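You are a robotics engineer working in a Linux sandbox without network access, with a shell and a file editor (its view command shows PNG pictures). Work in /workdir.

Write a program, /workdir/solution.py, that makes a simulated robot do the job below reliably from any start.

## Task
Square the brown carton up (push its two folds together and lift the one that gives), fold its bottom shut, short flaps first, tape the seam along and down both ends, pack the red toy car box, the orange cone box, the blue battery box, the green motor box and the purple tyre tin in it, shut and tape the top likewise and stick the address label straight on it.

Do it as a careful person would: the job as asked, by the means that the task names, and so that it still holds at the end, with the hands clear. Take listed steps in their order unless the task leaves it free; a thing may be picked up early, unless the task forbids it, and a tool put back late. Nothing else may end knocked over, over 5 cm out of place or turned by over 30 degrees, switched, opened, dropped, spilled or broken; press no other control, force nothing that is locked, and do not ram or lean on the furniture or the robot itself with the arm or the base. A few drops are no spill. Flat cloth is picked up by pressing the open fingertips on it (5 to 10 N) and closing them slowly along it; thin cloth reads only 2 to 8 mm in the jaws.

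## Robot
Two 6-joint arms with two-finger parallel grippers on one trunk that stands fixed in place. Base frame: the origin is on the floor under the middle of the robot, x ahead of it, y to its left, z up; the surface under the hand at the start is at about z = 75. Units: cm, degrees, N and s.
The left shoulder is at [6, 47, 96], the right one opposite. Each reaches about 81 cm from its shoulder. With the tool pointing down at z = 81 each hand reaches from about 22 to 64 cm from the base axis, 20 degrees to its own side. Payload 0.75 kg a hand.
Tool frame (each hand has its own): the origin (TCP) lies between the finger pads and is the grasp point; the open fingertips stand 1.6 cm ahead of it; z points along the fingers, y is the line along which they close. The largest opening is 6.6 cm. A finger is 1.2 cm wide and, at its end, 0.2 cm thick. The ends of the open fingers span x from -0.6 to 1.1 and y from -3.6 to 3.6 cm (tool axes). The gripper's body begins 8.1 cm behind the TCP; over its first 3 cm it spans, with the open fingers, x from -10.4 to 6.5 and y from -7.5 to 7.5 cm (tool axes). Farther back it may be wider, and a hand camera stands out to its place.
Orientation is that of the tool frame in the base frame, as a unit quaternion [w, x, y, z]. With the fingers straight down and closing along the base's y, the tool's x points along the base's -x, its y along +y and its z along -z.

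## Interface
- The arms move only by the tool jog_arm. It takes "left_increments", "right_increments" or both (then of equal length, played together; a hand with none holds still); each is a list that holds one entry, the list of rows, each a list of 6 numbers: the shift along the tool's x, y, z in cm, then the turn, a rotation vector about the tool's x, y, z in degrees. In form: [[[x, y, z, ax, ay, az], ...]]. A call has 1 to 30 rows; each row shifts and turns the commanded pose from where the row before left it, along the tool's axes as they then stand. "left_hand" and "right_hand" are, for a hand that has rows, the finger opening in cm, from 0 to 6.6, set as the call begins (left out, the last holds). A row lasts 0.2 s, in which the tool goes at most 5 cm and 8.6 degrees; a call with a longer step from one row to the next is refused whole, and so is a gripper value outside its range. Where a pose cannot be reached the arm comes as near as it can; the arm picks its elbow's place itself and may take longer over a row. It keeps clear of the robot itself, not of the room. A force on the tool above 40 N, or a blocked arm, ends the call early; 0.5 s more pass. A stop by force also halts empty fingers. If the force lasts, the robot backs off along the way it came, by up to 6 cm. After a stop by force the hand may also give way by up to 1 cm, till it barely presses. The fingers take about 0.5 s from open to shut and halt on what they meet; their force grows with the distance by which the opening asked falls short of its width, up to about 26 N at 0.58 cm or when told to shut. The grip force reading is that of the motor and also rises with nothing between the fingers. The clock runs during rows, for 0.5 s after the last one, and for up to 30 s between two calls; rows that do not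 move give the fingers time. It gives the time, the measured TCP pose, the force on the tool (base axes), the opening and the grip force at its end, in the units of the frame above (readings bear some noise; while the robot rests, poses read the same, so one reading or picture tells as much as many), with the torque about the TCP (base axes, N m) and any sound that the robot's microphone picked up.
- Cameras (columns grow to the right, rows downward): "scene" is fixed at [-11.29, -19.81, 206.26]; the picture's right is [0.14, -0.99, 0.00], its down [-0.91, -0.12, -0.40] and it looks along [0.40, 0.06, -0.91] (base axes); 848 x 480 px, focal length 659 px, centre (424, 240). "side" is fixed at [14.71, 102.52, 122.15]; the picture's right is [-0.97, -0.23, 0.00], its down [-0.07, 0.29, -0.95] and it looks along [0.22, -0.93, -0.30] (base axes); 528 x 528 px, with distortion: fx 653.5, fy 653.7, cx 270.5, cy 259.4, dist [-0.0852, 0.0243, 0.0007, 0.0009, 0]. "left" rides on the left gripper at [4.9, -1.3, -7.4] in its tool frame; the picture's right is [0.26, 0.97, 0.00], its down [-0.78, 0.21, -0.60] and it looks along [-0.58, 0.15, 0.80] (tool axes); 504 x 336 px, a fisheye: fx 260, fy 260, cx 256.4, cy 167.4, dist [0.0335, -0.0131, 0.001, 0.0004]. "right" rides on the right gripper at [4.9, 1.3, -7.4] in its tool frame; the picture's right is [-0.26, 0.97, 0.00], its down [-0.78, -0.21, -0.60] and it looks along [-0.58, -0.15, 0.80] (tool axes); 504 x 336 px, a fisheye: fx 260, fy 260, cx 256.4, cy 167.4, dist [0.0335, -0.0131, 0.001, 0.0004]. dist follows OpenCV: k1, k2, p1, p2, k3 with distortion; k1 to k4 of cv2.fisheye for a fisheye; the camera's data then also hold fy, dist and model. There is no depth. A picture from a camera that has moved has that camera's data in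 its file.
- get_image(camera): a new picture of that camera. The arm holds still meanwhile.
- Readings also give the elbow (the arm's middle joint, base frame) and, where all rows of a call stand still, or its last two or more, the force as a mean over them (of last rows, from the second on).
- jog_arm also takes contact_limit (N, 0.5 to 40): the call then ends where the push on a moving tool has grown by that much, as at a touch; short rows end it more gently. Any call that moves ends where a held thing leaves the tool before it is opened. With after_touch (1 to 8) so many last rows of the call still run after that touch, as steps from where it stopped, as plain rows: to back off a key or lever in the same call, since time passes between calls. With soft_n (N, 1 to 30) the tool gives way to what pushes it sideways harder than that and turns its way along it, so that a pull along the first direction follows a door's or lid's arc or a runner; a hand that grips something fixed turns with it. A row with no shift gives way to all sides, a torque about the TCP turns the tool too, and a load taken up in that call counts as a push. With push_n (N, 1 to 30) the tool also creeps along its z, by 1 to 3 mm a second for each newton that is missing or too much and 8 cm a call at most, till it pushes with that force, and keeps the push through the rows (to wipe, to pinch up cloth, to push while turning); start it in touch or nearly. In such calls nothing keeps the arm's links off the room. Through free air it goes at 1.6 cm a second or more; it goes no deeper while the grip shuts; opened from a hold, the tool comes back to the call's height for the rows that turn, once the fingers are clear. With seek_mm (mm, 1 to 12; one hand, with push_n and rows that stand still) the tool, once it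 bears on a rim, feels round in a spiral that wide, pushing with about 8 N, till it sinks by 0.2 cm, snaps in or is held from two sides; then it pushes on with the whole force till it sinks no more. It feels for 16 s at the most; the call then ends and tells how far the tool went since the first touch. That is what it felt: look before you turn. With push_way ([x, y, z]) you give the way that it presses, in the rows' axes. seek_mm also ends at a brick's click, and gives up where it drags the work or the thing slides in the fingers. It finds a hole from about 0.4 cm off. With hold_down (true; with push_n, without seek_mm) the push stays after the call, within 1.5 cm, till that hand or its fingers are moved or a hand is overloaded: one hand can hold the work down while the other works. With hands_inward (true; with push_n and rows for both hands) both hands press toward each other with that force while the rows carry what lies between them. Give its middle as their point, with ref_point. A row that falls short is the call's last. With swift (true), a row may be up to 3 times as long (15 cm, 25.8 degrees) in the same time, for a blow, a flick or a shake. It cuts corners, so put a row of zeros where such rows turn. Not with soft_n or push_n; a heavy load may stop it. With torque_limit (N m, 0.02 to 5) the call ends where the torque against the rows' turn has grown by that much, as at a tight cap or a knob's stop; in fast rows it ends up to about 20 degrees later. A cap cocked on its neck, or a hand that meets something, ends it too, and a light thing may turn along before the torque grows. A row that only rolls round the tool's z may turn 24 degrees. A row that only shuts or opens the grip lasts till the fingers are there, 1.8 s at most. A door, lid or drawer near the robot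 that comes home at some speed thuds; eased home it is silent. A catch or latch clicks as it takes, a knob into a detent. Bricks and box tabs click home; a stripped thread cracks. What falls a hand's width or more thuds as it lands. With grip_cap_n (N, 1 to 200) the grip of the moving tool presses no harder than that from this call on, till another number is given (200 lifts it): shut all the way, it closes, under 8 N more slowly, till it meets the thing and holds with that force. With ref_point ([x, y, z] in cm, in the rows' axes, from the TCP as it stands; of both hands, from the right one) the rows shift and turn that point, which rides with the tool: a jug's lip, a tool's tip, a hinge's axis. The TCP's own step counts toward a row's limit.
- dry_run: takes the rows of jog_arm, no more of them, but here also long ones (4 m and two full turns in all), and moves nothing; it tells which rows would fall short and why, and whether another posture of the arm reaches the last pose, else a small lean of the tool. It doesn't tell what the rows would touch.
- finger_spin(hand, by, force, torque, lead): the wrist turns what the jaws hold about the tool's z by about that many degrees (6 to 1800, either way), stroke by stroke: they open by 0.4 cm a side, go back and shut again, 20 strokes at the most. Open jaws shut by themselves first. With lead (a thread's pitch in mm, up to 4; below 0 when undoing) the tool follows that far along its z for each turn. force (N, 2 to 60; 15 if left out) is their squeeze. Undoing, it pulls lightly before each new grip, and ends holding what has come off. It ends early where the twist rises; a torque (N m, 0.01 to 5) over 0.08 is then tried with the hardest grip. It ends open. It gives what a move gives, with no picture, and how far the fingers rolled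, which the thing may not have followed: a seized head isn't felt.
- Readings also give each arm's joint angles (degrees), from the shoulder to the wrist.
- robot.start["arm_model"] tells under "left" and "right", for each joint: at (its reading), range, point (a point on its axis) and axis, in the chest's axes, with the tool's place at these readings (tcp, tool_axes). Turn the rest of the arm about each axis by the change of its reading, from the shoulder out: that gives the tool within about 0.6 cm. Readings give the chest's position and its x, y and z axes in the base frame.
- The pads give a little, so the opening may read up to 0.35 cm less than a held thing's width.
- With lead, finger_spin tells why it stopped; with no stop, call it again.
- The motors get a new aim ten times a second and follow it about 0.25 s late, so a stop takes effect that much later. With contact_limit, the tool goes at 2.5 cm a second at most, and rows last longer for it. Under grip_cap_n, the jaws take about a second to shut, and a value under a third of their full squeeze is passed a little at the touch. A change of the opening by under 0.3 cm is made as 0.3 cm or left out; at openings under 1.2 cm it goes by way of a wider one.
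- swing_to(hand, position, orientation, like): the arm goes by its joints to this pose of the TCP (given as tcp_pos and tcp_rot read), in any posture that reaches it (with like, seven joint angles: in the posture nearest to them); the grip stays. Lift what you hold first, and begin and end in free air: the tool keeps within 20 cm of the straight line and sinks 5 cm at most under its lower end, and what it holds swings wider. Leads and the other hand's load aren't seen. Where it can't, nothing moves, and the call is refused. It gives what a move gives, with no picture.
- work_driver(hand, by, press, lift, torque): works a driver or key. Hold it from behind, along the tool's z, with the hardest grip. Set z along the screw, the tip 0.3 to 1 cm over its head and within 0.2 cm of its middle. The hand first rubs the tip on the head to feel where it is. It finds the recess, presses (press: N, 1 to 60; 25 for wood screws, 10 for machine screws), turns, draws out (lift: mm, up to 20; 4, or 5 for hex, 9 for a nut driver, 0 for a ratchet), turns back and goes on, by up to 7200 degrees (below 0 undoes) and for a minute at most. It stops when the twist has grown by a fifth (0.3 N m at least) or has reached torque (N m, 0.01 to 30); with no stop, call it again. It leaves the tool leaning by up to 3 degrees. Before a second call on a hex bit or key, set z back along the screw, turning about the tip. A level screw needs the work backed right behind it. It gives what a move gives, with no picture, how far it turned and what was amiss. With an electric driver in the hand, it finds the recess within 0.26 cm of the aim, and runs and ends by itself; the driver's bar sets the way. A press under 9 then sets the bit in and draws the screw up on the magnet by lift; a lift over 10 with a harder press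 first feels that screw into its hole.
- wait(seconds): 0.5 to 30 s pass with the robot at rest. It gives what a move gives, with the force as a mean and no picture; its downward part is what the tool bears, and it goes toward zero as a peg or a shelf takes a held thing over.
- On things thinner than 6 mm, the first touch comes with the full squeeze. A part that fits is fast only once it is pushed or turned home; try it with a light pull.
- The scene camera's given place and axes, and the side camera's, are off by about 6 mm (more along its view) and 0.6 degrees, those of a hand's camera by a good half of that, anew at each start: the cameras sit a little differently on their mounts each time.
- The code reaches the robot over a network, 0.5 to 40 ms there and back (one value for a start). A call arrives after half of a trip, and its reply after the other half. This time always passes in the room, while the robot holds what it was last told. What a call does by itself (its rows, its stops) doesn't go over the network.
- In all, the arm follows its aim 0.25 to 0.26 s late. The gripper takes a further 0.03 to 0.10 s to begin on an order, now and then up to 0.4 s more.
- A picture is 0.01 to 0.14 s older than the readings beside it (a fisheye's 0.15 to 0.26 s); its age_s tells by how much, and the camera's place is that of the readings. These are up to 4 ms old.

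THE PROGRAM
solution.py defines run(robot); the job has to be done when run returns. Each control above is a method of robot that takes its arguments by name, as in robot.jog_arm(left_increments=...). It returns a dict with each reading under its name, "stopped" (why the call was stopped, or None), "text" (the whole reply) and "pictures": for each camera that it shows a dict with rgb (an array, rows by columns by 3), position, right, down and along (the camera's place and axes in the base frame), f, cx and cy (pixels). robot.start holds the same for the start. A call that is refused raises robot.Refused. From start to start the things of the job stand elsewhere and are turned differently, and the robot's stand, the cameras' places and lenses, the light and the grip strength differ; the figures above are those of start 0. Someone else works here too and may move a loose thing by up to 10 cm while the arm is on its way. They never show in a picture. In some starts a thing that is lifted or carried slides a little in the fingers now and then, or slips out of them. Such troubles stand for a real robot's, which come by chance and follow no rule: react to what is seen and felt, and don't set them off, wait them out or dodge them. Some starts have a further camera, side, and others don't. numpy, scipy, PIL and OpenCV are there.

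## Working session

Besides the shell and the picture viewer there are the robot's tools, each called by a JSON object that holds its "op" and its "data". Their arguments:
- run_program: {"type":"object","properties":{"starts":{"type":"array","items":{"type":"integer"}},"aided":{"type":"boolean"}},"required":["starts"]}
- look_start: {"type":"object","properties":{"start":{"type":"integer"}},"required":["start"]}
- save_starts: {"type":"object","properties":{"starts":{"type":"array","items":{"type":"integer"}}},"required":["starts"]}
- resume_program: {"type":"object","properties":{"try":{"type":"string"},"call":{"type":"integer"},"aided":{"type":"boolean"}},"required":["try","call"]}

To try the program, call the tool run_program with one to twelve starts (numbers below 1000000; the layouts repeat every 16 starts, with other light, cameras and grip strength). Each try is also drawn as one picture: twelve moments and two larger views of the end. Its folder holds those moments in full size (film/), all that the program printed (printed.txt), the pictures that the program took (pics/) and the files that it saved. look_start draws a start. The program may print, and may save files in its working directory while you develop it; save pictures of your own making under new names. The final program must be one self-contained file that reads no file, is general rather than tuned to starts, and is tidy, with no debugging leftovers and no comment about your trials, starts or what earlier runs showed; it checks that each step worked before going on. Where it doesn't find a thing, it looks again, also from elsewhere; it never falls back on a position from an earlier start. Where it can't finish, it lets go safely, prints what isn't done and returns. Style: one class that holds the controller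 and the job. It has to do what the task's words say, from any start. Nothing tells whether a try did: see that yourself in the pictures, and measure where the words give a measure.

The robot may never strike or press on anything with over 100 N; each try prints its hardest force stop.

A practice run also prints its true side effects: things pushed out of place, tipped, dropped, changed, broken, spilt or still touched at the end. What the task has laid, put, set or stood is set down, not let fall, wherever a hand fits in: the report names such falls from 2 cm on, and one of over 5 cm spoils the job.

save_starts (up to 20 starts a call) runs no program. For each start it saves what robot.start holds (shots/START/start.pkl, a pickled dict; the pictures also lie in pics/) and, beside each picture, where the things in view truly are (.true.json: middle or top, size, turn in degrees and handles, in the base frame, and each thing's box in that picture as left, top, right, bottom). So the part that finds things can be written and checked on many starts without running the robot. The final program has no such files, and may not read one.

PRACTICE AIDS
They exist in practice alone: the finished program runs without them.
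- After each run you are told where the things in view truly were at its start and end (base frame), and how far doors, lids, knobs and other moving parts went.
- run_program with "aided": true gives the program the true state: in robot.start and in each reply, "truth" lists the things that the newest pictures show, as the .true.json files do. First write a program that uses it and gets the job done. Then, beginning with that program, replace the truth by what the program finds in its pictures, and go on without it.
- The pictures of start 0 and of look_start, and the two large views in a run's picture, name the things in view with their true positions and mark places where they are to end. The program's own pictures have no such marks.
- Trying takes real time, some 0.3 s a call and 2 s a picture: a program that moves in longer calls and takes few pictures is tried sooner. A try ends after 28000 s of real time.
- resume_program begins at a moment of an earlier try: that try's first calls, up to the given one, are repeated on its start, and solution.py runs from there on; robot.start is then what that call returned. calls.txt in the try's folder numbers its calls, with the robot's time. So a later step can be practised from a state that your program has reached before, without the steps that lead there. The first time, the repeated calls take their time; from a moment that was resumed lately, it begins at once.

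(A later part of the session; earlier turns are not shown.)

```bash
cd /workdir; cat dev/base.py dev/geo.py dev/core.py; cat dev/b dev/mock dev/m
```

```text
import time, json, pickle
import numpy as np, cv2
from scipy.spatial.transform import Rotation as Rot
np.set_printoptions(precision=2, suppress=True, linewidth=200)
A = lambda *v: np.array(v, float)
def unit(v):
    v = np.asarray(v, float); return v / np.linalg.norm(v)
def quat(q): return Rot.from_quat([q[1], q[2], q[3], q[0]]).as_matrix()
def turn(axis, deg): return Rot.from_rotvec(unit(axis) * np.radians(deg)).as_matrix()
def axes(z, y=None, x=None):
    z = unit(z)
    if y is not None:
        x = unit(np.cross(y, z))
    else:
        x = unit(np.asarray(x, float) - z * np.dot(x, z))
    return np.column_stack([x, np.cross(z, x), z])
DOWN = axes([0, 0, -1], [0, 1, 0])
X, Y, Z = np.eye(3)
def rv(R): return np.degrees(Rot.from_matrix(R).as_rotvec())

class Dev:
    def __init__(s, robot):
        s.robot = robot; s.last = robot.start
        s.cmd = {h: s.pose(h) for h in ('left', 'right')}
        s.n = 0
        if robot.start['t'] > 0 and 'FROM' in globals():
            import glob
            log = pickle.load(open(glob.glob(f'/workdir/runs/{FROM}*/cmd.pkl')[0], 'rb'))
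            s.n, s.cmd = log[robot.start['t']]
        s.log = {}
    def pose(s, h): return np.array(s.last[h + '_tcp_pos'], float), quat(s.last[h + '_tcp_rot'])
    def rows(s, h, way, step, ang):
        p, R = s.cmd[h]; out = []
        for q, S in way:
            q = np.asarray(q, float); w = Rot.from_matrix(R.T @ S).as_rotvec()
            n = max(1, int(np.ceil(max(np.linalg.norm(q - p) / step, np.degrees(np.linalg.norm(w)) / ang))))
            for i in range(1, n + 1):
                out.append((p + (q - p) * i / n, R @ Rot.from_rotvec(w * i / n).as_matrix()))
            p, R = q, S
        return out
    def go(s, left=None, right=None, step=3.0, ang=7.0, lo=None, ro=None, quiet=False, **kw):
        ways = {h: (w if isinstance(w, list) else [w]) for h, w in (('left', left), ('right', right)) if w is not None}
        tracks = {h: s.rows(h, w, step, ang) for h, w in ways.items()}
        n = max(len(t) for t in tracks.values())
        for h, t in tracks.items():
            m, q = trace(h, t, s.q(h))
            if m < 3: print('   WARN', h, 'slack', round(m), q.round())
        for h, t in tracks.items():
            tracks[h] = t + [t[-1]] * (n - len(t))
        for a in range(0, n, 30):
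            args = dict(kw)
            for h, t in tracks.items():
                p, R = s.cmd[h]; rows = []
                for q, S in t[a:a + 30]:
                    rows.append([float(v) for v in np.r_[R.T @ (q - p), rv(R.T @ S)]]); p, R = q, S
                s.cmd[h] = (p, R); args[h + '_increments'] = [rows]
                o = lo if h == 'left' else ro
                if o is not None: args[h + '_hand'] = o
            t0 = time.time()
            s.last = s.robot.jog_arm(**args); s.n += 1
            if not quiet:
                for h in tracks: s.report(h, time.time() - t0)
            if s.last['stopped']:
                print('   STOP', s.last['stopped'][:75])
                for h in tracks: s.cmd[h] = s.pose(h)
            elif any(np.linalg.norm(s.cmd[h][0] - s.pose(h)[0]) > 6 for h in tracks):
                print('   SHORT', s.last['text'][:300]); raise SystemExit
            s.log[s.last['t']] = (s.n, dict(s.cmd)); pickle.dump(s.log, open('cmd.pkl', 'wb'))
            if s.last['stopped']: return False
        return True
    def report(s, h, dt=0):
        p, R = s.pose(h); q, S = s.cmd[h]
        print(f"#{s.n} t={s.last['t']:.1f} ({dt:.1f}s) {h[0]} p={p} err={p - q} rot={rv(R @ S.T).round(1)} F={np.array(s.last[h + '_force'])} o={s.last[h + '_opening']} g={s.last[h + '_finger_force']} j={np.array(s.last[h + '_joint angles']).round().astype(int)}", s.last.get('sound', ''))
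    def pic(s, cam):
        r = s.robot.get_image(camera=cam); s.n += 1
        s.seen = r
        return r['pictures'][cam]
    def tr(s, cam='scene'):
        s.pic(cam); T = {t['name']: t for t in s.seen.get('truth', [])}
        s.T = T
        c = T.get('brown carton')
        print('   carton', c and (c['centre'], c.get('yaw'), c.get('tilt')), ' '.join(sorted(f"{n.split()[2][0]}{n.split()[3][0]}={t['now']}" for n, t in T.items() if 'now' in t and (t['now'] != 0) and n[13:] not in ('back wall',))))
        return T
    def tip(s, h, f=0):
        p, R = s.pose(h); return p + R @ A(.25, f * s.last[h + '_opening'] / 2, 1.6)
    def settle(s, h, p, R, tol=.12, w=(1, 1, 1), n=5):
        for i in range(n):
            e = (p - s.pose(h)[0]) * w
            if np.abs(e).max() < tol: break
            s.go(**{h: [(s.cmd[h][0] + e, R)] * 2}, quiet=True)
    def F(s, h): return np.array(s.last[h + '_force'])
    def frame(s):
        c = s.T['brown carton']; return A(*c['centre'][:2], 75), turn(Z, c['yaw'] + 90)
    def q(s, h): return np.delete(np.array(s.last[h + '_joint angles'], float), 2)
    def swing(s, h, p, R, flip=False):
        q = joints(h, p, R, flip)[0]
        s.last = s.robot.swing_to(hand=h, position=[float(v) for v in p], orientation=[float(v) for v in np.roll(Rot.from_matrix(R).as_quat(), 1)], like=[float(v) for v in np.insert(q, 2, 0)])
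        s.n += 1; s.cmd[h] = (p, R); s.report(h); s.save()
    def save(s): s.log[s.last['t']] = (s.n, dict(s.cmd)); pickle.dump(s.log, open('cmd.pkl', 'wb'))
def up(g, z): return (g[0] + z * Z, g[1])
# ---- kinematics and clearance model -------------------------------------------------
SIDE = {'left': 1, 'right': -1}
def shoulder(h): return A(6, 47 * SIDE[h], 96)
def joints(h, p, R, flip=False):
    """six joint angles, elbow and wrist; None when out of reach"""
    w = p - 20 * R[:, 2]; d = w - shoulder(h); D = np.linalg.norm(d)
    if D > 60.5: return None
    az = np.arctan2(d[1], d[0]); e = A(np.cos(az), np.sin(az), 0); j = A(-e[1], e[0], 0)
    up = np.arctan2(np.hypot(d[0], d[1]), d[2]) - np.arccos((30.59 ** 2 + D * D - 900) / (2 * 30.59 * D))
    el = shoulder(h) + 30.59 * (e * np.sin(up) + Z * np.cos(up)); f = (w - el) / 30
    q2 = np.degrees(up) - 11.2; q4 = np.degrees(np.arctan2(f @ e, f[2])) % 360 - q2
    n = np.cross(j, f); z = R[:, 2]; sg = -1 if flip else 1
    q6 = sg * np.degrees(np.arccos(np.clip(z @ f, -1, 1))); q5 = np.arctan2(sg * z @ j, sg * z @ n)
    k = j * np.cos(q5) - n * np.sin(q5); q7 = np.arctan2(np.cross(k, R[:, 1]) @ z, k @ R[:, 1]); m = -SIDE[h]
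    return A(m * np.degrees(az), q2, q4, m * np.degrees(q5), q6, m * np.degrees(q7)), el, w
def slack(h, p, R):
    """degrees to the nearest joint limit"""
    r = joints(h, p, R)
    if r is None: return -5 * (np.linalg.norm(p - 20 * R[:, 2] - shoulder(h)) - 60.5) - 10
    q = r[0]
    return min(70 - q[1], q[2] - 15, 175 - abs(q[3]), 126 - q[4], q[4] - 10, 175 - abs(q[5]))
def block(lo, hi, d=.7):
    g = [np.linspace(a, b, max(2, int(np.ceil((b - a) / d)) + 1)) for a, b in zip(lo, hi)]
    P = np.stack(np.meshgrid(*g, indexing='ij'), -1).reshape(-1, 3)
    return P[(np.isclose(P, lo) | np.isclose(P, hi)).any(1)]
def finger_pts(o):
    out = []
    for z in np.arange(1.6, -7.6, -.35):
        t = 1.6 - z; w = min(.6 + .375 * t, 2.9); c = .25 * max(0, 1 - t / 6); i = .105 * min(t, 6); b = .2 + .425 * min(t, 5.6)
        for x in np.linspace(c - w, c + w, 2 + int(w * 3)):
            for y in (i, (i + b) / 2, b): out += [(x, o / 2 + y, z), (x, -o / 2 - y, z)]
    return np.array(out)
def body_pts(h):
    s = -1.3 * SIDE[h]
    return np.vstack([block((-3.3, -7.5, -10), (3.3, 7.5, -7.8)), block((3.5, s - 1.6, -9), (6.4, s + 1.6, -6.8)), block((-10.8, -2.2, -14), (-6, 2.2, -10)),
                      block((-7, -1.5, -14), (-3, 1.5, -11)), block((-3, -3, -23), (3, 3, -10), 1)])
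BODY = {h: body_pts(h) for h in SIDE}
def hand_pts(h, p, R, o, part='all'):
    P = [] if part == 'body' else [finger_pts(o) @ R.T + p]
    if part != 'fingers':
        P.append(BODY[h] @ R.T + p); r = joints(h, p, R)
        if r:
            t = np.linspace(0, 1, 25)[:, None]; c = r[2] + t * (r[1] - r[2])
            P += [c + 3 * v for v in (X, -X, Y, -Y, Z, -Z)]
    return np.vstack(P)
def gap(P, boxes):
    """least signed distance from the points to the boxes {name: (centre, axes, half sizes)}"""
    out = {}
    for n, (c, R, hs) in boxes.items():
        q = np.abs((P - c) @ R) - hs
        out[n] = (np.linalg.norm(np.maximum(q, 0), axis=1) + np.minimum(q.max(1), 0)).min()
    return out
def carton_boxes(O, K, th=90, fl=None):
    """O: middle of the front wall's inner face. K columns: u (left to right fold), v (bottom to top), n (into the tube)"""
    fl = fl or {}; r = np.radians(th); e = A(np.cos(r), 0, np.sin(r)); a = A(-11, 0, 0); b = -a; d = a + 15 * e; c = b + 15 * e; out = {}
    for n, p, q, short in (('front', a, b, 0), ('right', b, c, 1), ('back', c, d, 0), ('left', d, a, 1)):
        u = unit(q - p); i = np.cross(u, Y); m = (p + q) / 2 - .175 * i; L = np.linalg.norm(q - p) / 2; hg = 4.6 if short else 5.05
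        out[n] = (m, np.column_stack([u, Y, i]), A(L, hg, .175))
        for end, sg in (('b', -1), ('t', 1)):
            f = np.radians(fl.get(n[0] + end, 0)); w = sg * Y * np.cos(f) + i * np.sin(f)
            out[n[0] + end] = (m + sg * Y * hg + 3.83 * w, np.column_stack([u, w, np.cross(u, w)]), A(L - .3, 3.83, .175))
    return {n: (O + K @ c, K @ R, hs) for n, (c, R, hs) in out.items()}
def tipped(t, R, o=0, f=0): return (np.asarray(t, float) - R @ A(.25, f * o / 2, 1.6), R)
def aim(az, el, roll=0):
    z = turn(Z, az) @ A(np.cos(np.radians(el)), 0, -np.sin(np.radians(el))); return axes(z, y=turn(Z, az) @ Y) @ turn(Z, roll)
def trace(h, poses, q):
    """follows the poses from the joint angles q; gives the least room to a joint limit and the angles there"""
    least, at = 99, q
    for p, R in poses:
        r = [joints(h, p, R, f) for f in (False, True)]
        if r[0] is None: return -99, q
        c = [a[0] + 360 * np.round((q - a[0]) / 360) for a in r]
        q = min(c, key=lambda a: np.abs(a - q).sum())
        m = min(70 - q[1], q[2] - 10, 178 - q[2], 175 - abs(q[3]), 126 - q[4], 105 + q[4], 175 - abs(q[5]))
        if m < least: least, at = m, q
    return least, at
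def forward(h, q):
    """TCP, tool axes, and each joint's point and axis"""
    m = -SIDE[h]; az = np.radians(m * q[0]); e = A(np.cos(az), np.sin(az), 0); j = A(-e[1], e[0], 0); s = shoulder(h)
    a = np.radians(q[1] + 11.2); el = s + 30.59 * (e * np.sin(a) + Z * np.cos(a)); a = np.radians(q[1] + q[2]); f = e * np.sin(a) + Z * np.cos(a); w = el + 30 * f
    k = turn(f, m * q[3]) @ j; z = turn(k, q[4]) @ f; y = turn(z, m * q[5]) @ k
    return w + 20 * z, np.column_stack([np.cross(y, z), y, z]), np.array([s, s, el, w, w, w]), np.array([m * Z, j, j, m * f, k, m * z])
def jac(h, q):
    p, R, P, U = forward(h, q); return np.vstack([np.cross(U, p - P).T, U.T])
# ---- lag-compensated motion ------------------------------------------------------------
RUB = A(.14, .60, .43, .14, .22, .18); RUB_LOAD = A(0, .06, 0, .1, 0, 0); SAG = A(0, .2, .11, .48, .25, 0)
def lead(h, q, way):
    p, R, P, U = forward(h, q); g = np.zeros(6)
    for c, m, k in (((P[1] + P[2]) / 2, .9, 2), ((P[2] + P[3]) / 2, .8, 3), (p - 10 * R[:, 2], .9, 6)):
        g[:k] += (np.cross(c - P[:k], -.0981 * m * Z) * U[:k]).sum(1)
    return (RUB + RUB_LOAD * np.abs(g)) * way - SAG * g
def near(h, p, R, q):
    r = [joints(h, p, R, f) for f in (False, True)]
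    if r[0] is None: return None
    return min((a[0] + 360 * np.round((q - a[0]) / 360) for a in r), key=lambda a: np.abs(a - q).sum())
def between(a, b, t):
    return a[0] + (b[0] - a[0]) * t, a[1] @ Rot.from_rotvec(Rot.from_matrix(a[1].T @ b[1]).as_rotvec() * t).as_matrix()
class Bot(Dev):
    def __init__(s, robot):
        s.robot = robot; s.last = robot.start; s.n = 0; s.log = {}
        s.way = {h: np.zeros(6) for h in SIDE}; s.aim = {h: s.pose(h) for h in SIDE}; s.qa = {h: s.q(h) for h in SIDE}; s.cmd = {}; s.mem = {}
        for h in SIDE: s.rebase(h)
        if robot.start['t'] > 0 and 'FROM' in globals():
            import glob
            log = pickle.load(open(glob.glob(f'/workdir/runs/{FROM}*/cmd.pkl')[0], 'rb'))
            s.log = {t: v for t, v in log.items() if t <= robot.start['t'] + .01}; st = pickle.loads(pickle.dumps(s.log[max(s.log)]))
            if isinstance(st, dict): s.__dict__.update(st)
            else: s.n = st[0]
            s.n = globals().get('CALL', s.n)
    def save(s):
        import copy
        s.log[s.last['t']] = copy.deepcopy({k: getattr(s, k) for k in ('n', 'way', 'aim', 'qa', 'cmd', 'mem')}); s.log[s.last['t']]['read'] = {k: v for k, v in s.last.items() if k not in ('pictures', 'truth', 'arm_model')}; s.dump()
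    def dump(s):
        if 'MOCK' not in globals(): pickle.dump(s.log, open('cmd.pkl', 'wb'))
    def to(s, h, pose, o=None):
        t = [between(s.aim[h], pose, k / 20) for k in range(1, 21)]
        if trace(h, t, s.qa[h])[0] < 3: s.swing(h, *pose)
        s.go(**{h: pose, h[0] + 'o': o})
    def rebase(s, h):
        q = s.q(h); s.cmd[h] = forward(h, q + lead(h, q, s.way[h]))[:2]; s.qa[h] = q
    def err(s, h): return s.pose(h)[0] - s.aim[h][0]
    def report(s, h, dt=0):
        p, R = s.pose(h); q, S = s.aim[h]
        print(f"#{s.n} {h[0]} p={p.round(1)} e={(p - q).round(1)} r={rv(R @ S.T).round().astype(int)} F={np.array(s.last[h + '_force']).round().astype(int)} o={s.last[h + '_opening']:.1f} j={s.q(h).round().astype(int)}", s.last.get('sound', ''))
    def go(s, left=None, right=None, step=3.0, ang=7.0, lo=None, ro=None, quiet=True, touch='', **kw):
        ways = {h: (w if isinstance(w, list) else [w]) for h, w in (('left', left), ('right', right)) if w is not None}
        tracks = {h: [] for h in ways}; at = {h: s.aim[h] for h in ways}
        for i in range(max(len(w) for w in ways.values())):
            to = {h: w[min(i, len(w) - 1)] for h, w in ways.items()}
            n = max(max(1, int(np.ceil(max(np.linalg.norm(to[h][0] - at[h][0]) / step, np.linalg.norm(rv(to[h][1] @ at[h][1].T)) / ang) - 1e-6))) for h in ways)
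            for h in ways: tracks[h] += [between(at[h], to[h], k / n) for k in range(1, n + 1)]
            at = to
        plan = {}
        for h, t in tracks.items():
            m, q = trace(h, t, s.qa[h])
            if m < 1: print('   LIMIT', h, round(m), q.round()); raise SystemExit
            q, way, plan[h] = s.qa[h], s.way[h], []
            for pose in t:
                r = near(h, *pose, q); way = np.clip(way + (r - q) / .1, -1, 1); q = r
                plan[h].append((pose, q, way, forward(h, q + lead(h, q, way))[:2]))
        n = len(t); a = 0
        while a < n:
            rows = {h: [] for h in plan}; cur = dict(s.cmd)
            while a < n:
                k = max(int(max(np.linalg.norm(plan[h][a][3][0] - cur[h][0]) / 4.9, np.linalg.norm(rv(plan[h][a][3][1] @ cur[h][1].T)) / 8.5)) + 1 for h in plan)
                if len(rows[h]) + k > 30: break
                for h in plan:
                    p, R = first = cur[h]
                    for i in range(1, k + 1):
                        q, S = between(first, plan[h][a][3], i / k); rows[h].append([float(v) for v in np.r_[R.T @ (q - p), rv(R.T @ S)]]); p, R = q, S
                    cur[h] = (p, R)
                a += 1
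            args = dict(kw)
            for h in plan:
                args[h + '_increments'] = [rows[h]]; s.aim[h], s.qa[h], s.way[h], s.cmd[h] = plan[h][a - 1]
                o = lo if h == 'left' else ro
                if o is not None: args[h + '_hand'] = o
            s.last = s.robot.jog_arm(**args); s.n += 1
            if not quiet:
                for h in plan: s.report(h)
            if s.last['stopped']:
                if 'contact_limit' not in kw: print('   STOP', s.n, s.last['stopped'][:75])
                for h in plan: s.aim[h] = s.pose(h); s.rebase(h)
                s.save(); return False
            if any(np.linalg.norm(s.err(h)) > 7 for h in plan): print('   SHORT', s.last['text'][:300]); raise SystemExit
        for h in plan:
            if h[0] not in touch: s.rebase(h)
        s.save(); return True
    def swing(s, h, p, R, flip=False):
        q = joints(h, p, R, flip)[0]; q0 = s.q(h)
        s.last = s.robot.swing_to(hand=h, position=[float(v) for v in p], orientation=[float(v) for v in np.roll(Rot.from_matrix(R).as_quat(), 1)], like=[float(v) for v in np.insert(q, 2, 0)])
        s.n += 1; s.aim[h] = s.cmd[h] = (p, R); s.way[h] = np.sign(q - q0); s.qa[h] = s.q(h); s.save()
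    def tr(s, cam='scene'):
        s.pic(cam); T = {t['name']: t for t in s.seen.get('truth', [])}
        s.T = T; c = T.get('brown carton')
        if s.log: s.log[max(s.log)]['T'] = T; s.dump()
        if not getattr(s, 'hush', 0): print(f'   [{s.n}]', c and (c['centre'], c.get('yaw'), c.get('tilt')), ' '.join(sorted(f"{n.split()[2][0]}{n.split()[3][0]}={t['now']:.0f}" for n, t in T.items() if 'now' in t and abs(t['now']) > 1 and n[13:] not in ('back wall', 'left wall'))), [n for n in T if 'tape' in n and 'gun' not in n] or '')
        return T
    def stand(s, C, K, cam='side'):
        """true centre on the table and axes (x along the seam) of the standing carton, nearest to the expected ones"""
        if 'MOCK' in globals(): return C, K
        T = s.tr(cam); c = T.get('brown carton') or s.tr('scene')['brown carton']; a = rv(K)[2]; b = c['yaw']; K = turn(Z, a + (b - a + 90) % 180 - 90)
        return min((A(*c['centre'][:2], 75) + K @ A(k * .1, k * 7.67, 0) for k in (1, -1)), key=lambda p: np.linalg.norm(p - C)), K
    def feel(s, h, way, most, limit=5, step=.3):
        """goes along way till it touches; gives how far that was"""
        p, R = s.aim[h]; hit = not s.go(**{h: (p + most * unit(way), R)}, step=step, contact_limit=limit)
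        d = (s.pose(h)[0] - p) @ unit(way); print(f'   feel {h[0]} #{s.n} hit={hit} at {d:.2f}', s.pose(h)[0], s.F(h)); return d
#!/bin/sh
cd /workdir; f=""; for a in "$@"; do f="$f dev/$a.py"; done; cat dev/base.py dev/geo.py $f > solution.py; python3 -c "import ast;ast.parse(open('solution.py').read())"
#!/usr/bin/env python3
"""runs solution.py against ideal kinematics; argument: robot time to start from"""
import sys, pickle, glob, os
os.chdir('/tmp'); MOCK = 1
exec(open('/workdir/solution.py').read())
log = pickle.load(open(glob.glob(f'/workdir/runs/{FROM}*/cmd.pkl')[0], 'rb'))
t0 = max(t for t in log if len(sys.argv) < 2 or t <= float(sys.argv[1]) + .01); st = log[t0]
Ts = [log[t]['T'] for t in sorted(log) if t <= t0 and 'T' in log[t]]
T0 = Ts[-1] if Ts else {'brown carton': dict(name='brown carton', centre=[32.2, -11.6, 87.6], yaw=-88, tilt=90), 'brown carton right bottom flap': dict(name='brown carton right bottom flap', now=0)}
class M:
    def __init__(s):
        s.q = dict(st['qa']); s.c = dict(st['cmd']); s.t = t0; s.o = {h: 0 for h in SIDE}; s.start = s.read()
    def read(s):
        r = dict(t=s.t, stopped=None, text='', truth=list(T0.values()), pictures={c: {} for c in ('left', 'right', 'scene', 'side')})
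        for h in SIDE:
            p, R = forward(h, s.q[h])[:2]
            r.update({h + '_tcp_pos': p, h + '_tcp_rot': np.roll(Rot.from_matrix(R).as_quat(), 1), h + '_force': [0, 0, 0], h + '_torque': [0, 0, 0], h + '_opening': s.o[h], h + '_finger_force': 0, h + '_joint angles': np.insert(s.q[h], 2, 0)})
        return r
    def jog_arm(s, **k):
        for h in SIDE:
            for r in k.get(h + '_increments', [[]])[0]:
                p, R = s.c[h]; s.c[h] = (p + R @ r[:3], R @ Rot.from_rotvec(np.radians(r[3:])).as_matrix()); q = near(h, *s.c[h], s.q[h])
                if q is not None:
                    way = np.clip((q - s.q[h]) / .1, -1, 1); s.q[h] = q - lead(h, q, way)
            s.o[h] = k.get(h + '_hand', s.o[h])
        s.t += 1; return s.read()
    def swing_to(s, hand, position, orientation, like):
        s.q[hand] = np.delete(like, 2); s.c[hand] = (A(*position), quat(orientation)); print('   swing', hand, s.q[hand].round()); return s.read()
    def get_image(s, camera): return s.read()
    def wait(s, seconds): return s.read()
Bot.report = lambda *a: None
Bot.tr = lambda s, cam='': setattr(s, 'T', T0) or T0
run(M()); print('mock ok')
#!/usr/bin/env python3
"""m [-r RUNPREFIX] [-o out] cols width cam/i,j,k[/x0,y0,x1,y1] ...   (cam: scene side left right film or a glob of saved files; index 'a' = all, 'i:j' slice; start pictures left out)"""
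import sys, cv2, numpy as np, os, glob
a = sys.argv[1:]; run = ''; out = '/workdir/v/a.png'
while a[0].startswith('-'):
    if a[0] == '-r': run = a[1]
    if a[0] == '-o': out = '/workdir/v/' + a[1] + '.png'
    a = a[2:]
run = sorted(glob.glob(f'/workdir/runs/{run}*'))[-1]
cols, w = int(a[0]), int(a[1]); ims = []
if os.path.exists(out): os.remove(out)
for spec in a[2:]:
    cam, *r = spec.split('/')
    if cam == 'film': fs = sorted(glob.glob(f'{run}/film/*.png'))
    elif cam in ('scene', 'side', 'left', 'right'): fs = [f for f in sorted(glob.glob(f'{run}/pics/*_{cam}.png'), key=lambda f: int(os.path.basename(f).split('_')[0])) if '/000_' not in f]
    else: fs = sorted(glob.glob(f'{run}/{cam}.png') + glob.glob(f'{run}/{cam}.jpg'))
    sel = []
    for i in (r[0] if r else 'a').split(','):
        if i == 'a': sel += fs
        elif ':' in i: sel += fs[slice(*[int(v) if v else None for v in i.split(':')])]
        elif -len(fs) <= int(i) < len(fs): sel.append(fs[int(i)])
    for f in sel:
        im = cv2.imread(f)
        if len(r) > 1:
            x0, y0, x1, y1 = map(int, r[1].split(',')); im = im[y0:y1, x0:x1]
        g = im.astype(float) / 255
        im = (np.clip(g / max(np.percentile(g, 99), .3), 0, 1) ** 0.75 * 255).astype('uint8')
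        im = cv2.resize(im, (w, round(im.shape[0] * w / im.shape[1])), interpolation=cv2.INTER_CUBIC if w > im.shape[1] else cv2.INTER_AREA)
        cv2.putText(im, os.path.basename(f)[:-4], (4, 14), 0, .5, (0, 255, 255), 1)
        ims.append(im)
rows = []
for i in range(0, len(ims), cols):
    r = ims[i:i + cols]; h = max(m.shape[0] for m in r)
    r = np.hstack([np.pad(m, ((0, h - m.shape[0]), (0, 0), (0, 0))) for m in r]); rows.append(np.pad(r, ((0, 0), (0, cols * w - r.shape[1]), (0, 0))))
cv2.imwrite(out, np.vstack(rows)); print(run, len(ims), np.vstack(rows).shape)
```

```bash
cd /workdir; for e in turnlib flaplib e8 e9 e10 e20 e18 e23 e17; do echo "## $e"; cat dev/$e.py; done
```

```text
## turnlib
def grip(h, C, K, lam, beta, o, half=11.35, off=(0, 0)):
    """fingertips on an end wall; lam: finger line from v toward n; beta: lean about that line"""
    u, v, n = K.T; l = v * np.cos(np.radians(lam)) + n * np.sin(np.radians(lam)); s = SIDE[h]
    m = v * np.sin(np.radians(lam)) - n * np.cos(np.radians(lam))
    z = s * u * np.cos(np.radians(beta)) + m * np.sin(np.radians(beta))
    R = axes(z, y=s * l * FLIP[h])
    return tipped(C - s * u * (half + .6 * abs(np.sin(np.radians(beta)))) + off[0] * v + off[1] * n, R)
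FLIP = {'left': -1, 'right': -1}
LIE = np.column_stack([-Y, X, Z])
def rise(K): return 11.35 * abs(K[2, 0]) + 12.75 * abs(K[2, 1]) + 7.85 * abs(K[2, 2])
## flaplib
def holder(C, K, zh, u, z):
    """right hand over both short flaps; u, z: the upper fingertip"""
    R = K @ turn(X, 11) @ turn(Y, -23) @ turn(Z, -90) @ DOWN
    return tipped(C + K @ A(u, -2.0, zh + z), R, 6.6, 1)
def flank(h, C, K, zh, f, u, press=.5, over=2.2, az=0):
    """the finger flanks on the edge of a long flap at angle f"""
    s = SIDE[h]; r = np.radians(f); el = np.interp(f, [10, 50, 65, 90], [0, 20, 20, 38]); R = aim(-90 * s + az, el)
    edge = A(u, s * (7.7 - 7.7 * np.sin(r)), zh + .45 + 7.7 * np.cos(r) - press)
    return (C + K @ (edge - R @ A(.75 + .375 * over, 0, 1.6 - over)), K @ R)
def edge(h, C, K, zh, f, u, dz=0, az=15, over=2.2):
    """a spot of the finger flanks on the edge of a long flap at angle f"""
    s = SIDE[h]; r = np.radians(f); R = aim(-s * (90 - az), np.interp(f, [15, 45, 70], [0, 15, 22]))
    e = A(u, s * (7.7 - 7.7 * np.sin(r)), zh + .45 + 7.7 * np.cos(r) + .17 * np.sin(r) + dz)
    return (C + K @ (e - R @ A(.85 + .33 * over, 0, 1.6 - over)), K @ R)
def pinch(h, C, K, zh, f, u=-9.8, r=5.8, el=-3):
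    """the jaws on the near end of a long flap at angle f"""
    s = SIDE[h]; T = turn(X, s * f)
    return (C + K @ (A(u, s * 7.67, zh + .4) + r * T @ Z), K @ T @ aim(-s * 6 * np.sin(np.radians(f)), el))
def arc(h, C, K, zh, f, u=0, dz=0, over=2.0, el=15, az=75):
    """a spot of the finger flanks on the edge of a long flap at angle f; small camera up"""
    s = SIDE[h]; r = np.radians(f); R = aim(-s * az, el, 180)
    e = A(u, s * (7.7 - 7.7 * np.sin(r)), zh + .45 + 7.7 * np.cos(r) + .17 * np.sin(r) + dz)
    return (C + K @ (e - R @ A(-.35 - .42 * over, 0, 1.6 - over)), K @ R)
def gun(P, K, psi, gam, L=27.0, da=0):
    """the hand that puts the roller's middle at P, the gun leaning by psi toward the robot"""
    G = K @ turn(Y, -psi); h, b, a = -G[:, 2], G[:, 0], -G[:, 1]; g = np.radians(gam)
    return (P - L * h - da * a, axes(h * np.cos(g) - a * np.sin(g), y=b))
def gripped(d, cam='side', C=None, K=None):
    """roller's middle and gun axes (h, b, a) in the tool frame, from the truth"""
    p, R = d.pose('right')
    if 'MOCK' in globals(): g = np.radians(80); h = A(-np.sin(g), 0, np.cos(g)); return 25.5 * h - 2.3 * Y, np.column_stack([h, Y, np.cross(h, Y)])
    d.hush = 1; t = d.tr(cam)['red tape gun']; d.hush = 0; c = A(*t['handles'][0]); w = A(*t['centre']) - c; a = unit(np.cross(w, R[:, 1])); h = turn(a, -11.3) @ unit(w); b = np.cross(a, h)
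    P = c + 23.3 * h - 2.7 * b; print('      roller', (P if C is None else (P - C) @ K - A(0, 0, 18.1)).round(1), 'lean', round(np.degrees(np.arcsin(h[0]))), round(np.degrees(np.arcsin(h[1]))), 'ty', d.last['right_torque'][1], 'ez', d.err('right')[2].round(1), d.last.get('sound') or '')
    return R.T @ (P - p), R.T @ np.column_stack([h, b, a])
## e8
def run(robot):
    d = Dev(robot)
    K = turn(Z, -2); c = A(41.1, -3.0, 75)
    W = lambda x, s, z: c + K @ A(x, 11 - s, z)
    L = lambda s, z, t=24: tipped(W(-3, s - .6, z + .25), K @ turn(X, -t) @ turn(Z, 90) @ DOWN)
    R = lambda s, z, t=14, x=-3: tipped(W(x, s, z), K @ turn(X, t) @ DOWN, 6.6, -1)
    d.go(left=L(-1, 12), right=R(38.5, 12), lo=0, ro=6.6, quiet=True)
    d.go(left=L(-1, 2), right=R(38.5, 2), step=2, quiet=True)
    d.go(left=L(-1, -1.5), step=.3, contact_limit=5, quiet=True)
    d.go(right=R(38.5, -1.5), step=.3, contact_limit=5, quiet=True)
    zl = d.tip('left')[2] - 75.25; zr = d.tip('right', -1)[2] - 75; print(zl, zr)
    for h in (.3, .6, .85):
        d.go(left=L(-.8, zl - .6), right=R(38.5, zr + h), quiet=True); d.settle('right', *R(38.5, zr + h), w=(0, 0, 1))
        zc = d.cmd['right'][0][2] - R(0, 0)[0][2]
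        d.go(right=R(35.5, zc - .3), step=.5, quiet=True); print('height', d.tip('right', -1)[2] - 75 - zr); d.tr('side'); d.pic('left')
        for i in range(1, 7):
            d.go(left=L(-.8 + .25 * i, zl - .6), right=R(35.5 - .4 * i, zr + h + min(1.2 * i, 2.6)), step=.5, quiet=True); T = d.tr('side'); print(d.F('left'), d.F('right'), d.tip('right', -1)[2] - 75 - zr)
            if T['brown carton left wall']['now'] > 3: return
            if max(np.linalg.norm(d.F(k)) for k in SIDE) > 30: break
        d.go(left=L(-.8, zl - .6), right=[R(35.5, zr + 1), R(38.5, zr + 1)], step=.7, quiet=True)
## e9
FROM='016'
def run(robot):
    d = Dev(robot); d.tr('side'); c, K = d.frame()
    W = lambda x, s, z: c + K @ A(x, 11 - s, z)
    L = lambda s, z, t=24: tipped(W(-3, s - .6, z + .25), K @ turn(X, -t) @ turn(Z, 90) @ DOWN)
    R = lambda s, z, t=10, x=-2: tipped(W(x, s, z), K @ turn(X, t) @ DOWN, 6.6, -1)
    sh = lambda a: np.interp(a, [25, 70], [0, 8])
    def C(a, b=1.0):
        r = np.radians(a); return R(22 + sh(a) + (15 - b) * np.cos(r) - .3, .45 + (15 - b) * np.sin(r) + np.interp(a, [10, 55], [1, -.8]))
    for a0, a1 in ((10, 25), (28, 49), (52, 73)):
        aa = np.arange(a0, a1 + 1, 3)
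        d.go(left=[L(sh(a) + .5, .3, np.interp(a, [30, 72], [24, 33])) for a in aa], right=[C(a) for a in aa], step=2); d.tr('side')
    d.go(right=[C(a, 1.2) for a in (76, 79, 82)], step=2); d.tr('side')
    d.go(left=L(5, 3, 33), step=1); d.tr('side')
    d.go(right=[C(a, 1.2) for a in (86, 90, 95)], step=.7); d.tr('side'); c, K = d.frame()
    def P(f):
        r = np.radians(f); return tipped(W(-4.6 - 5.5 * np.cos(r) - .7 * np.sin(r), -.2 + 5.5 * np.sin(r) - .7 * np.cos(r), 7.5), K @ aim(-25, 20))
    d.go(left=[L(-3, 12, 33), tipped(W(-10, -4, 10), K @ aim(-25, 20)), P(-15)], quiet=True)
    for f0, f1 in ((0, 60), (70, 120)):
        d.go(left=[P(f) for f in range(f0, f1 + 1, 10)], step=1.5); d.tr('left'); d.pic('side')
    d.go(left=tipped(W(-13, 6, 8), K @ aim(-25, 20)), step=1.5); d.tr('left')
    p, Q = d.cmd['right']; d.go(right=[(p + A(0, -1, 2), Q), (p + A(0, -5, 6), Q)], step=.7); d.tr('left'); d.tr('side')
## e10
FROM='018'
def run(robot):
    d = Dev(robot); d.tr('side'); c, K = d.frame()
    W = lambda x, s, z: c + K @ A(x, 11 - s, z)
    p, Q = d.cmd['right']; t = p + Q @ A(.25, -3.3, 1.6)
    d.go(right=tipped(t + A(0, -.3, -.5), K @ turn(X, -1) @ DOWN, 6.6, -1), ang=2); d.tr('side')
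    def P(f, r0=6.5):
        r = np.radians(f); return tipped(W(-4.6 - r0 * np.cos(r) - .7 * np.sin(r), -.2 + r0 * np.sin(r) - .7 * np.cos(r), 7.5), K @ aim(-25, 20))
    d.go(left=[(d.cmd['left'][0] + A(0, 5, 9), d.cmd['left'][1]), tipped(W(-11, -4, 10), K @ aim(-25, 20)), P(-20)], quiet=True)
    def both(f):
        d.go(left=[P(a) for a in np.linspace(f - 15, f, 6)] + [P(f)] * 2, quiet=True); a = d.F('left'); pa = d.pose('left')[0]; d.tr('left')
        d.go(left=[P(a) for a in np.linspace(f, f - 15, 6)] + [P(f - 15)] * 2, quiet=True); b = d.F('left')
        print(f, 'fwd', a, 'back', b, 'mean', (a + b) / 2, 'moved', pa - d.pose('left')[0])
    both(-8)
    for f in (20, 45, 70, 95, 120): both(f)
    d.pic('side')
## e20
FROM='032'
def plan(c, K):
    W = lambda x, y, z: c + K @ A(x + 7.7, y, z - 75)
    def P(f, s, r0=5.0, t=0):
        r = np.radians(f); return tipped(W(0, s * (11.2 - r0 * np.sin(r) + .45 * np.cos(r)), 92.35 + r0 * np.cos(r) + .35 * np.sin(r)), K @ turn(X, t) @ DOWN)
    def L(f, s, y, R, r0=5.5):
        r = np.radians(f); return tipped(W(s * (7.7 - r0 * np.sin(r) + .8 * np.cos(r)), y, 92.75 + r0 * np.cos(r) + .3 * np.sin(r)), K @ R)
    return W, P, L
def run(robot):
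    d = Bot(robot); d.tr('side'); c, K = d.frame(); W, P, L = plan(c, K)
    RL = K @ aim(-75, 35)
    d.to("left", tipped(W(-2, 22, 97), RL))
    d.go(left=tipped(W(0, 16, 94), RL), right=[up(P(60, 1, t=20), 8), up(P(-15, -1, t=25), 5), P(-15, -1, t=25)], lo=5, ro=0)
    d.go(left=tipped(W(0, 11.9, 90.5), RL), step=1, quiet=False)
    d.go(right=[P(f, -1, 5.5, np.interp(f, [0, 90], [25, 0])) for f in range(-5, 46, 10)], quiet=False, touch='r'); d.tr('side')
    d.go(right=[P(f, -1, 5, np.interp(f, [0, 90], [25, 0])) for f in range(55, 96, 10)], quiet=False, touch='r'); d.tr('side')
    d.go(left=tipped(W(0, 16, 100), RL))
    for z in (90.0, 89.2, 88.4):
        c, K = d.frame(); W, P, L = plan(c, K)
        Q = lambda z: tipped(W(0, -11 + 4, z), K @ DOWN)
        d.go(right=[Q(93), Q(z)], step=.8, quiet=False, touch='r'); d.tr('side')
        d.go(right=Q(98), step=2); T = d.tr('side')
        if T['brown carton right bottom flap']['now'] > 85: break
    c, K = d.frame(); W, P, L = plan(c, K)
    RB = aim(-70, 45); RF = aim(20, 45)
    d.go(left=[up(L(-25, 1, 6, RB), 6), L(-25, 1, 6, RB)], right=[tipped(W(-3, -5, 103), K @ aim(20, 60)), up(L(-25, -1, 3, RF), 5), L(-25, -1, 3, RF)][:], lo=0, quiet=False)
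    for f0, f1 in ((-15, 45), (55, 95)):
        ff = range(f0, f1 + 1, 10)
        d.go(left=[L(f, 1, 6, RB, np.interp(f, [40, 90], [5.5, 4.5])) for f in ff], right=[L(f, -1, np.interp(f, [30, 90], [3, -2]), RF, np.interp(f, [40, 90], [5.5, 4.5])) for f in ff], quiet=False, touch='lr'); d.tr('side')
    d.go(left=[L(50, 1, 6, RB), up(L(30, 1, 8, RB), 3)], right=[L(50, -1, -2, RF), up(L(0, -1, -4, RF), 3)]); d.tr('side'); d.tr('left')
## e18
FROM='020'
def run(robot):
    d = Bot(robot); d.tr('side'); c, Kz = d.frame()
    K0 = Kz @ LIE; C0 = c + A(0, -.4, 7.85)
    def G(C, K, out=0, sg=1):
        u, v, n = K.T; z = unit(v - .36 * u)
        return (C - 10.6 * v + 7.7 * n + 1 * u - out * z, axes(z, y=sg * n))
    sg = -1
    d.go(left=tipped(A(35, 25, 95), d.aim['left'][1]), right=up(d.aim['right'], 6))
    d.swing('right', *up(G(C0, K0, 4, sg), 6))
    d.go(right=G(C0, K0, 4, sg), ro=4, step=1.5, quiet=False); d.go(right=G(C0, K0, 0, sg), step=1, quiet=False)
    d.go(right=[d.aim['right']] * 4, ro=0, touch='r', quiet=False); d.tr('side'); d.pic('right')
    def at(r, lift):
        K = turn(Z, -4 * (1 - r / 90)) @ turn(Y, r) @ LIE; C = C0 + (A(40, -12, 0) - C0) * r / 90; C[2] = 75 + rise(K) + lift
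        return G(C, K, 0, sg)
    d.go(right=at(0, 2), step=.6, touch='r', quiet=False); d.tr('side')
    for r0 in (0, 45):
        d.go(right=[at(r, 2) for r in range(r0 + 5, r0 + 46, 5)], touch='r', quiet=False); d.tr('side')
    d.go(right=at(90, -.2), step=.5, touch='r', quiet=False); d.tr('side')
    d.go(right=[d.aim['right']] * 3, ro=3); d.go(right=up(d.aim['right'], 6)); d.tr('side'); d.tr('scene')
## e23
FROM='035'; CALL=107
def run(robot):
    d = Bot(robot); d.tr('side'); c, K = d.frame()
    W = lambda x, y, z: c + K @ A(x + 7.7, y, z - 75)
    Q = lambda z: tipped(W(0, 7, z), K @ turn(X, 10) @ DOWN)
    d.go(left=tipped(A(38, 14, 100), aim(-90, 35)), right=[Q(99), Q(95)], ro=0)
    d.go(right=Q(89.9), step=1, touch='r'); d.tr('side'); d.go(right=[Q(95), up(Q(101.5), 0)], step=2); d.tr('side'); c, K = d.frame()
    C = c + K @ A(7.7, 0, 0); R0 = axes(A(0, .36, -1), y=-X)
    G = lambda C, K, out=0: (C + K @ (A(7.7, -1, 23.3) - out * R0[:, 2]), K @ R0)
    d.go(right=[G(C, K, 5), G(C, K)], ro=4, step=2); d.go(right=[d.aim['right']] * 4, ro=0, touch='r')
    a0 = rv(K)[2]; E = A(42, -12, 75)
    d.go(right=[G(C + (E - C) * t, turn(Z, a0 + (-90 - a0) * t)) for t in np.linspace(.1, 1, 10)], ang=5, touch='r', quiet=False)
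    d.go(right=[d.aim['right']] * 3, ro=3); d.go(right=G(E, turn(Z, -90), 5))
    C, K = d.stand(E, np.eye(3))
    def L(h, f, x, r0=5.5):
        s = SIDE[h]; r = np.radians(f); el = np.interp(f, [0, 90], [25, 42])
        return tipped(C + K @ A(x, s * (7.7 - r0 * np.sin(r) + .8 * np.cos(r)), 17.75 + r0 * np.cos(r) + .6 * np.sin(r)), K @ aim(-90 * s, el))
    d.to('right', up(L('right', -30, 0), 5), 5); d.go(left=L('left', -20, 0), right=L('right', -20, 0), lo=5, ro=5, quiet=False)
    for f0, f1 in ((-10, 20), (30, 60), (70, 100)):
        d.go(**{h: [L(h, f, 0, np.interp(f, [40, 90], [5.5, 5])) for f in range(f0, f1 + 1, 5)] for h in SIDE}, quiet=False, touch='lr'); d.tr('side')
## e17
FROM='020'
def run(robot):
    d = Bot(robot); d.tr('side'); c, Kz = d.frame(); FLIP.update(left=1, right=1)
    K0 = Kz @ LIE; C0 = c + A(0, -.4, 7.85); o = 3; off = (0, 3)
    G = lambda h, half, b: grip(h, C0, K0, 0, b, o, half, off)
    d.go(left=up(d.aim['left'], 10), right=up(d.aim['right'], 6))
    for h in SIDE:
        print(h, [joints(h, *G(h, 12, b))[0].round() for b in (0, 20, 40)])
        d.swing(h, *up(G(h, 16, 30), 12))
    for b in (35, 15, 2):
        d.go(**{h: G(h, 13.5, b) for h in SIDE}, lo=o, ro=o)
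        half = 10.6
        d.go(**{h: G(h, half, b) for h in SIDE}, step=.4, touch='lr')
        half -= (1.9 - (d.err('left') - d.err('right'))[1]) / 2; print('beta', b, half)
        d.go(**{h: G(h, half, b) for h in SIDE}, step=.4, touch='lr'); d.tr('side')
        d.go(**{h: up(G(h, half, b), 3) for h in SIDE}, step=.4, touch='lr', quiet=False); d.tr('side'); d.pic('left'); d.pic('right')
        robot.wait(seconds=3); d.n += 1; d.tr('side')
        d.go(**{h: G(h, half, b) for h in SIDE}, step=.4, touch='lr')
        d.go(**{h: G(h, 13.5, b) for h in SIDE}, step=.4); d.tr('side'); c, Kz = d.frame(); K0 = Kz @ LIE; C0 = c + A(0, -.4, 7.85)
```

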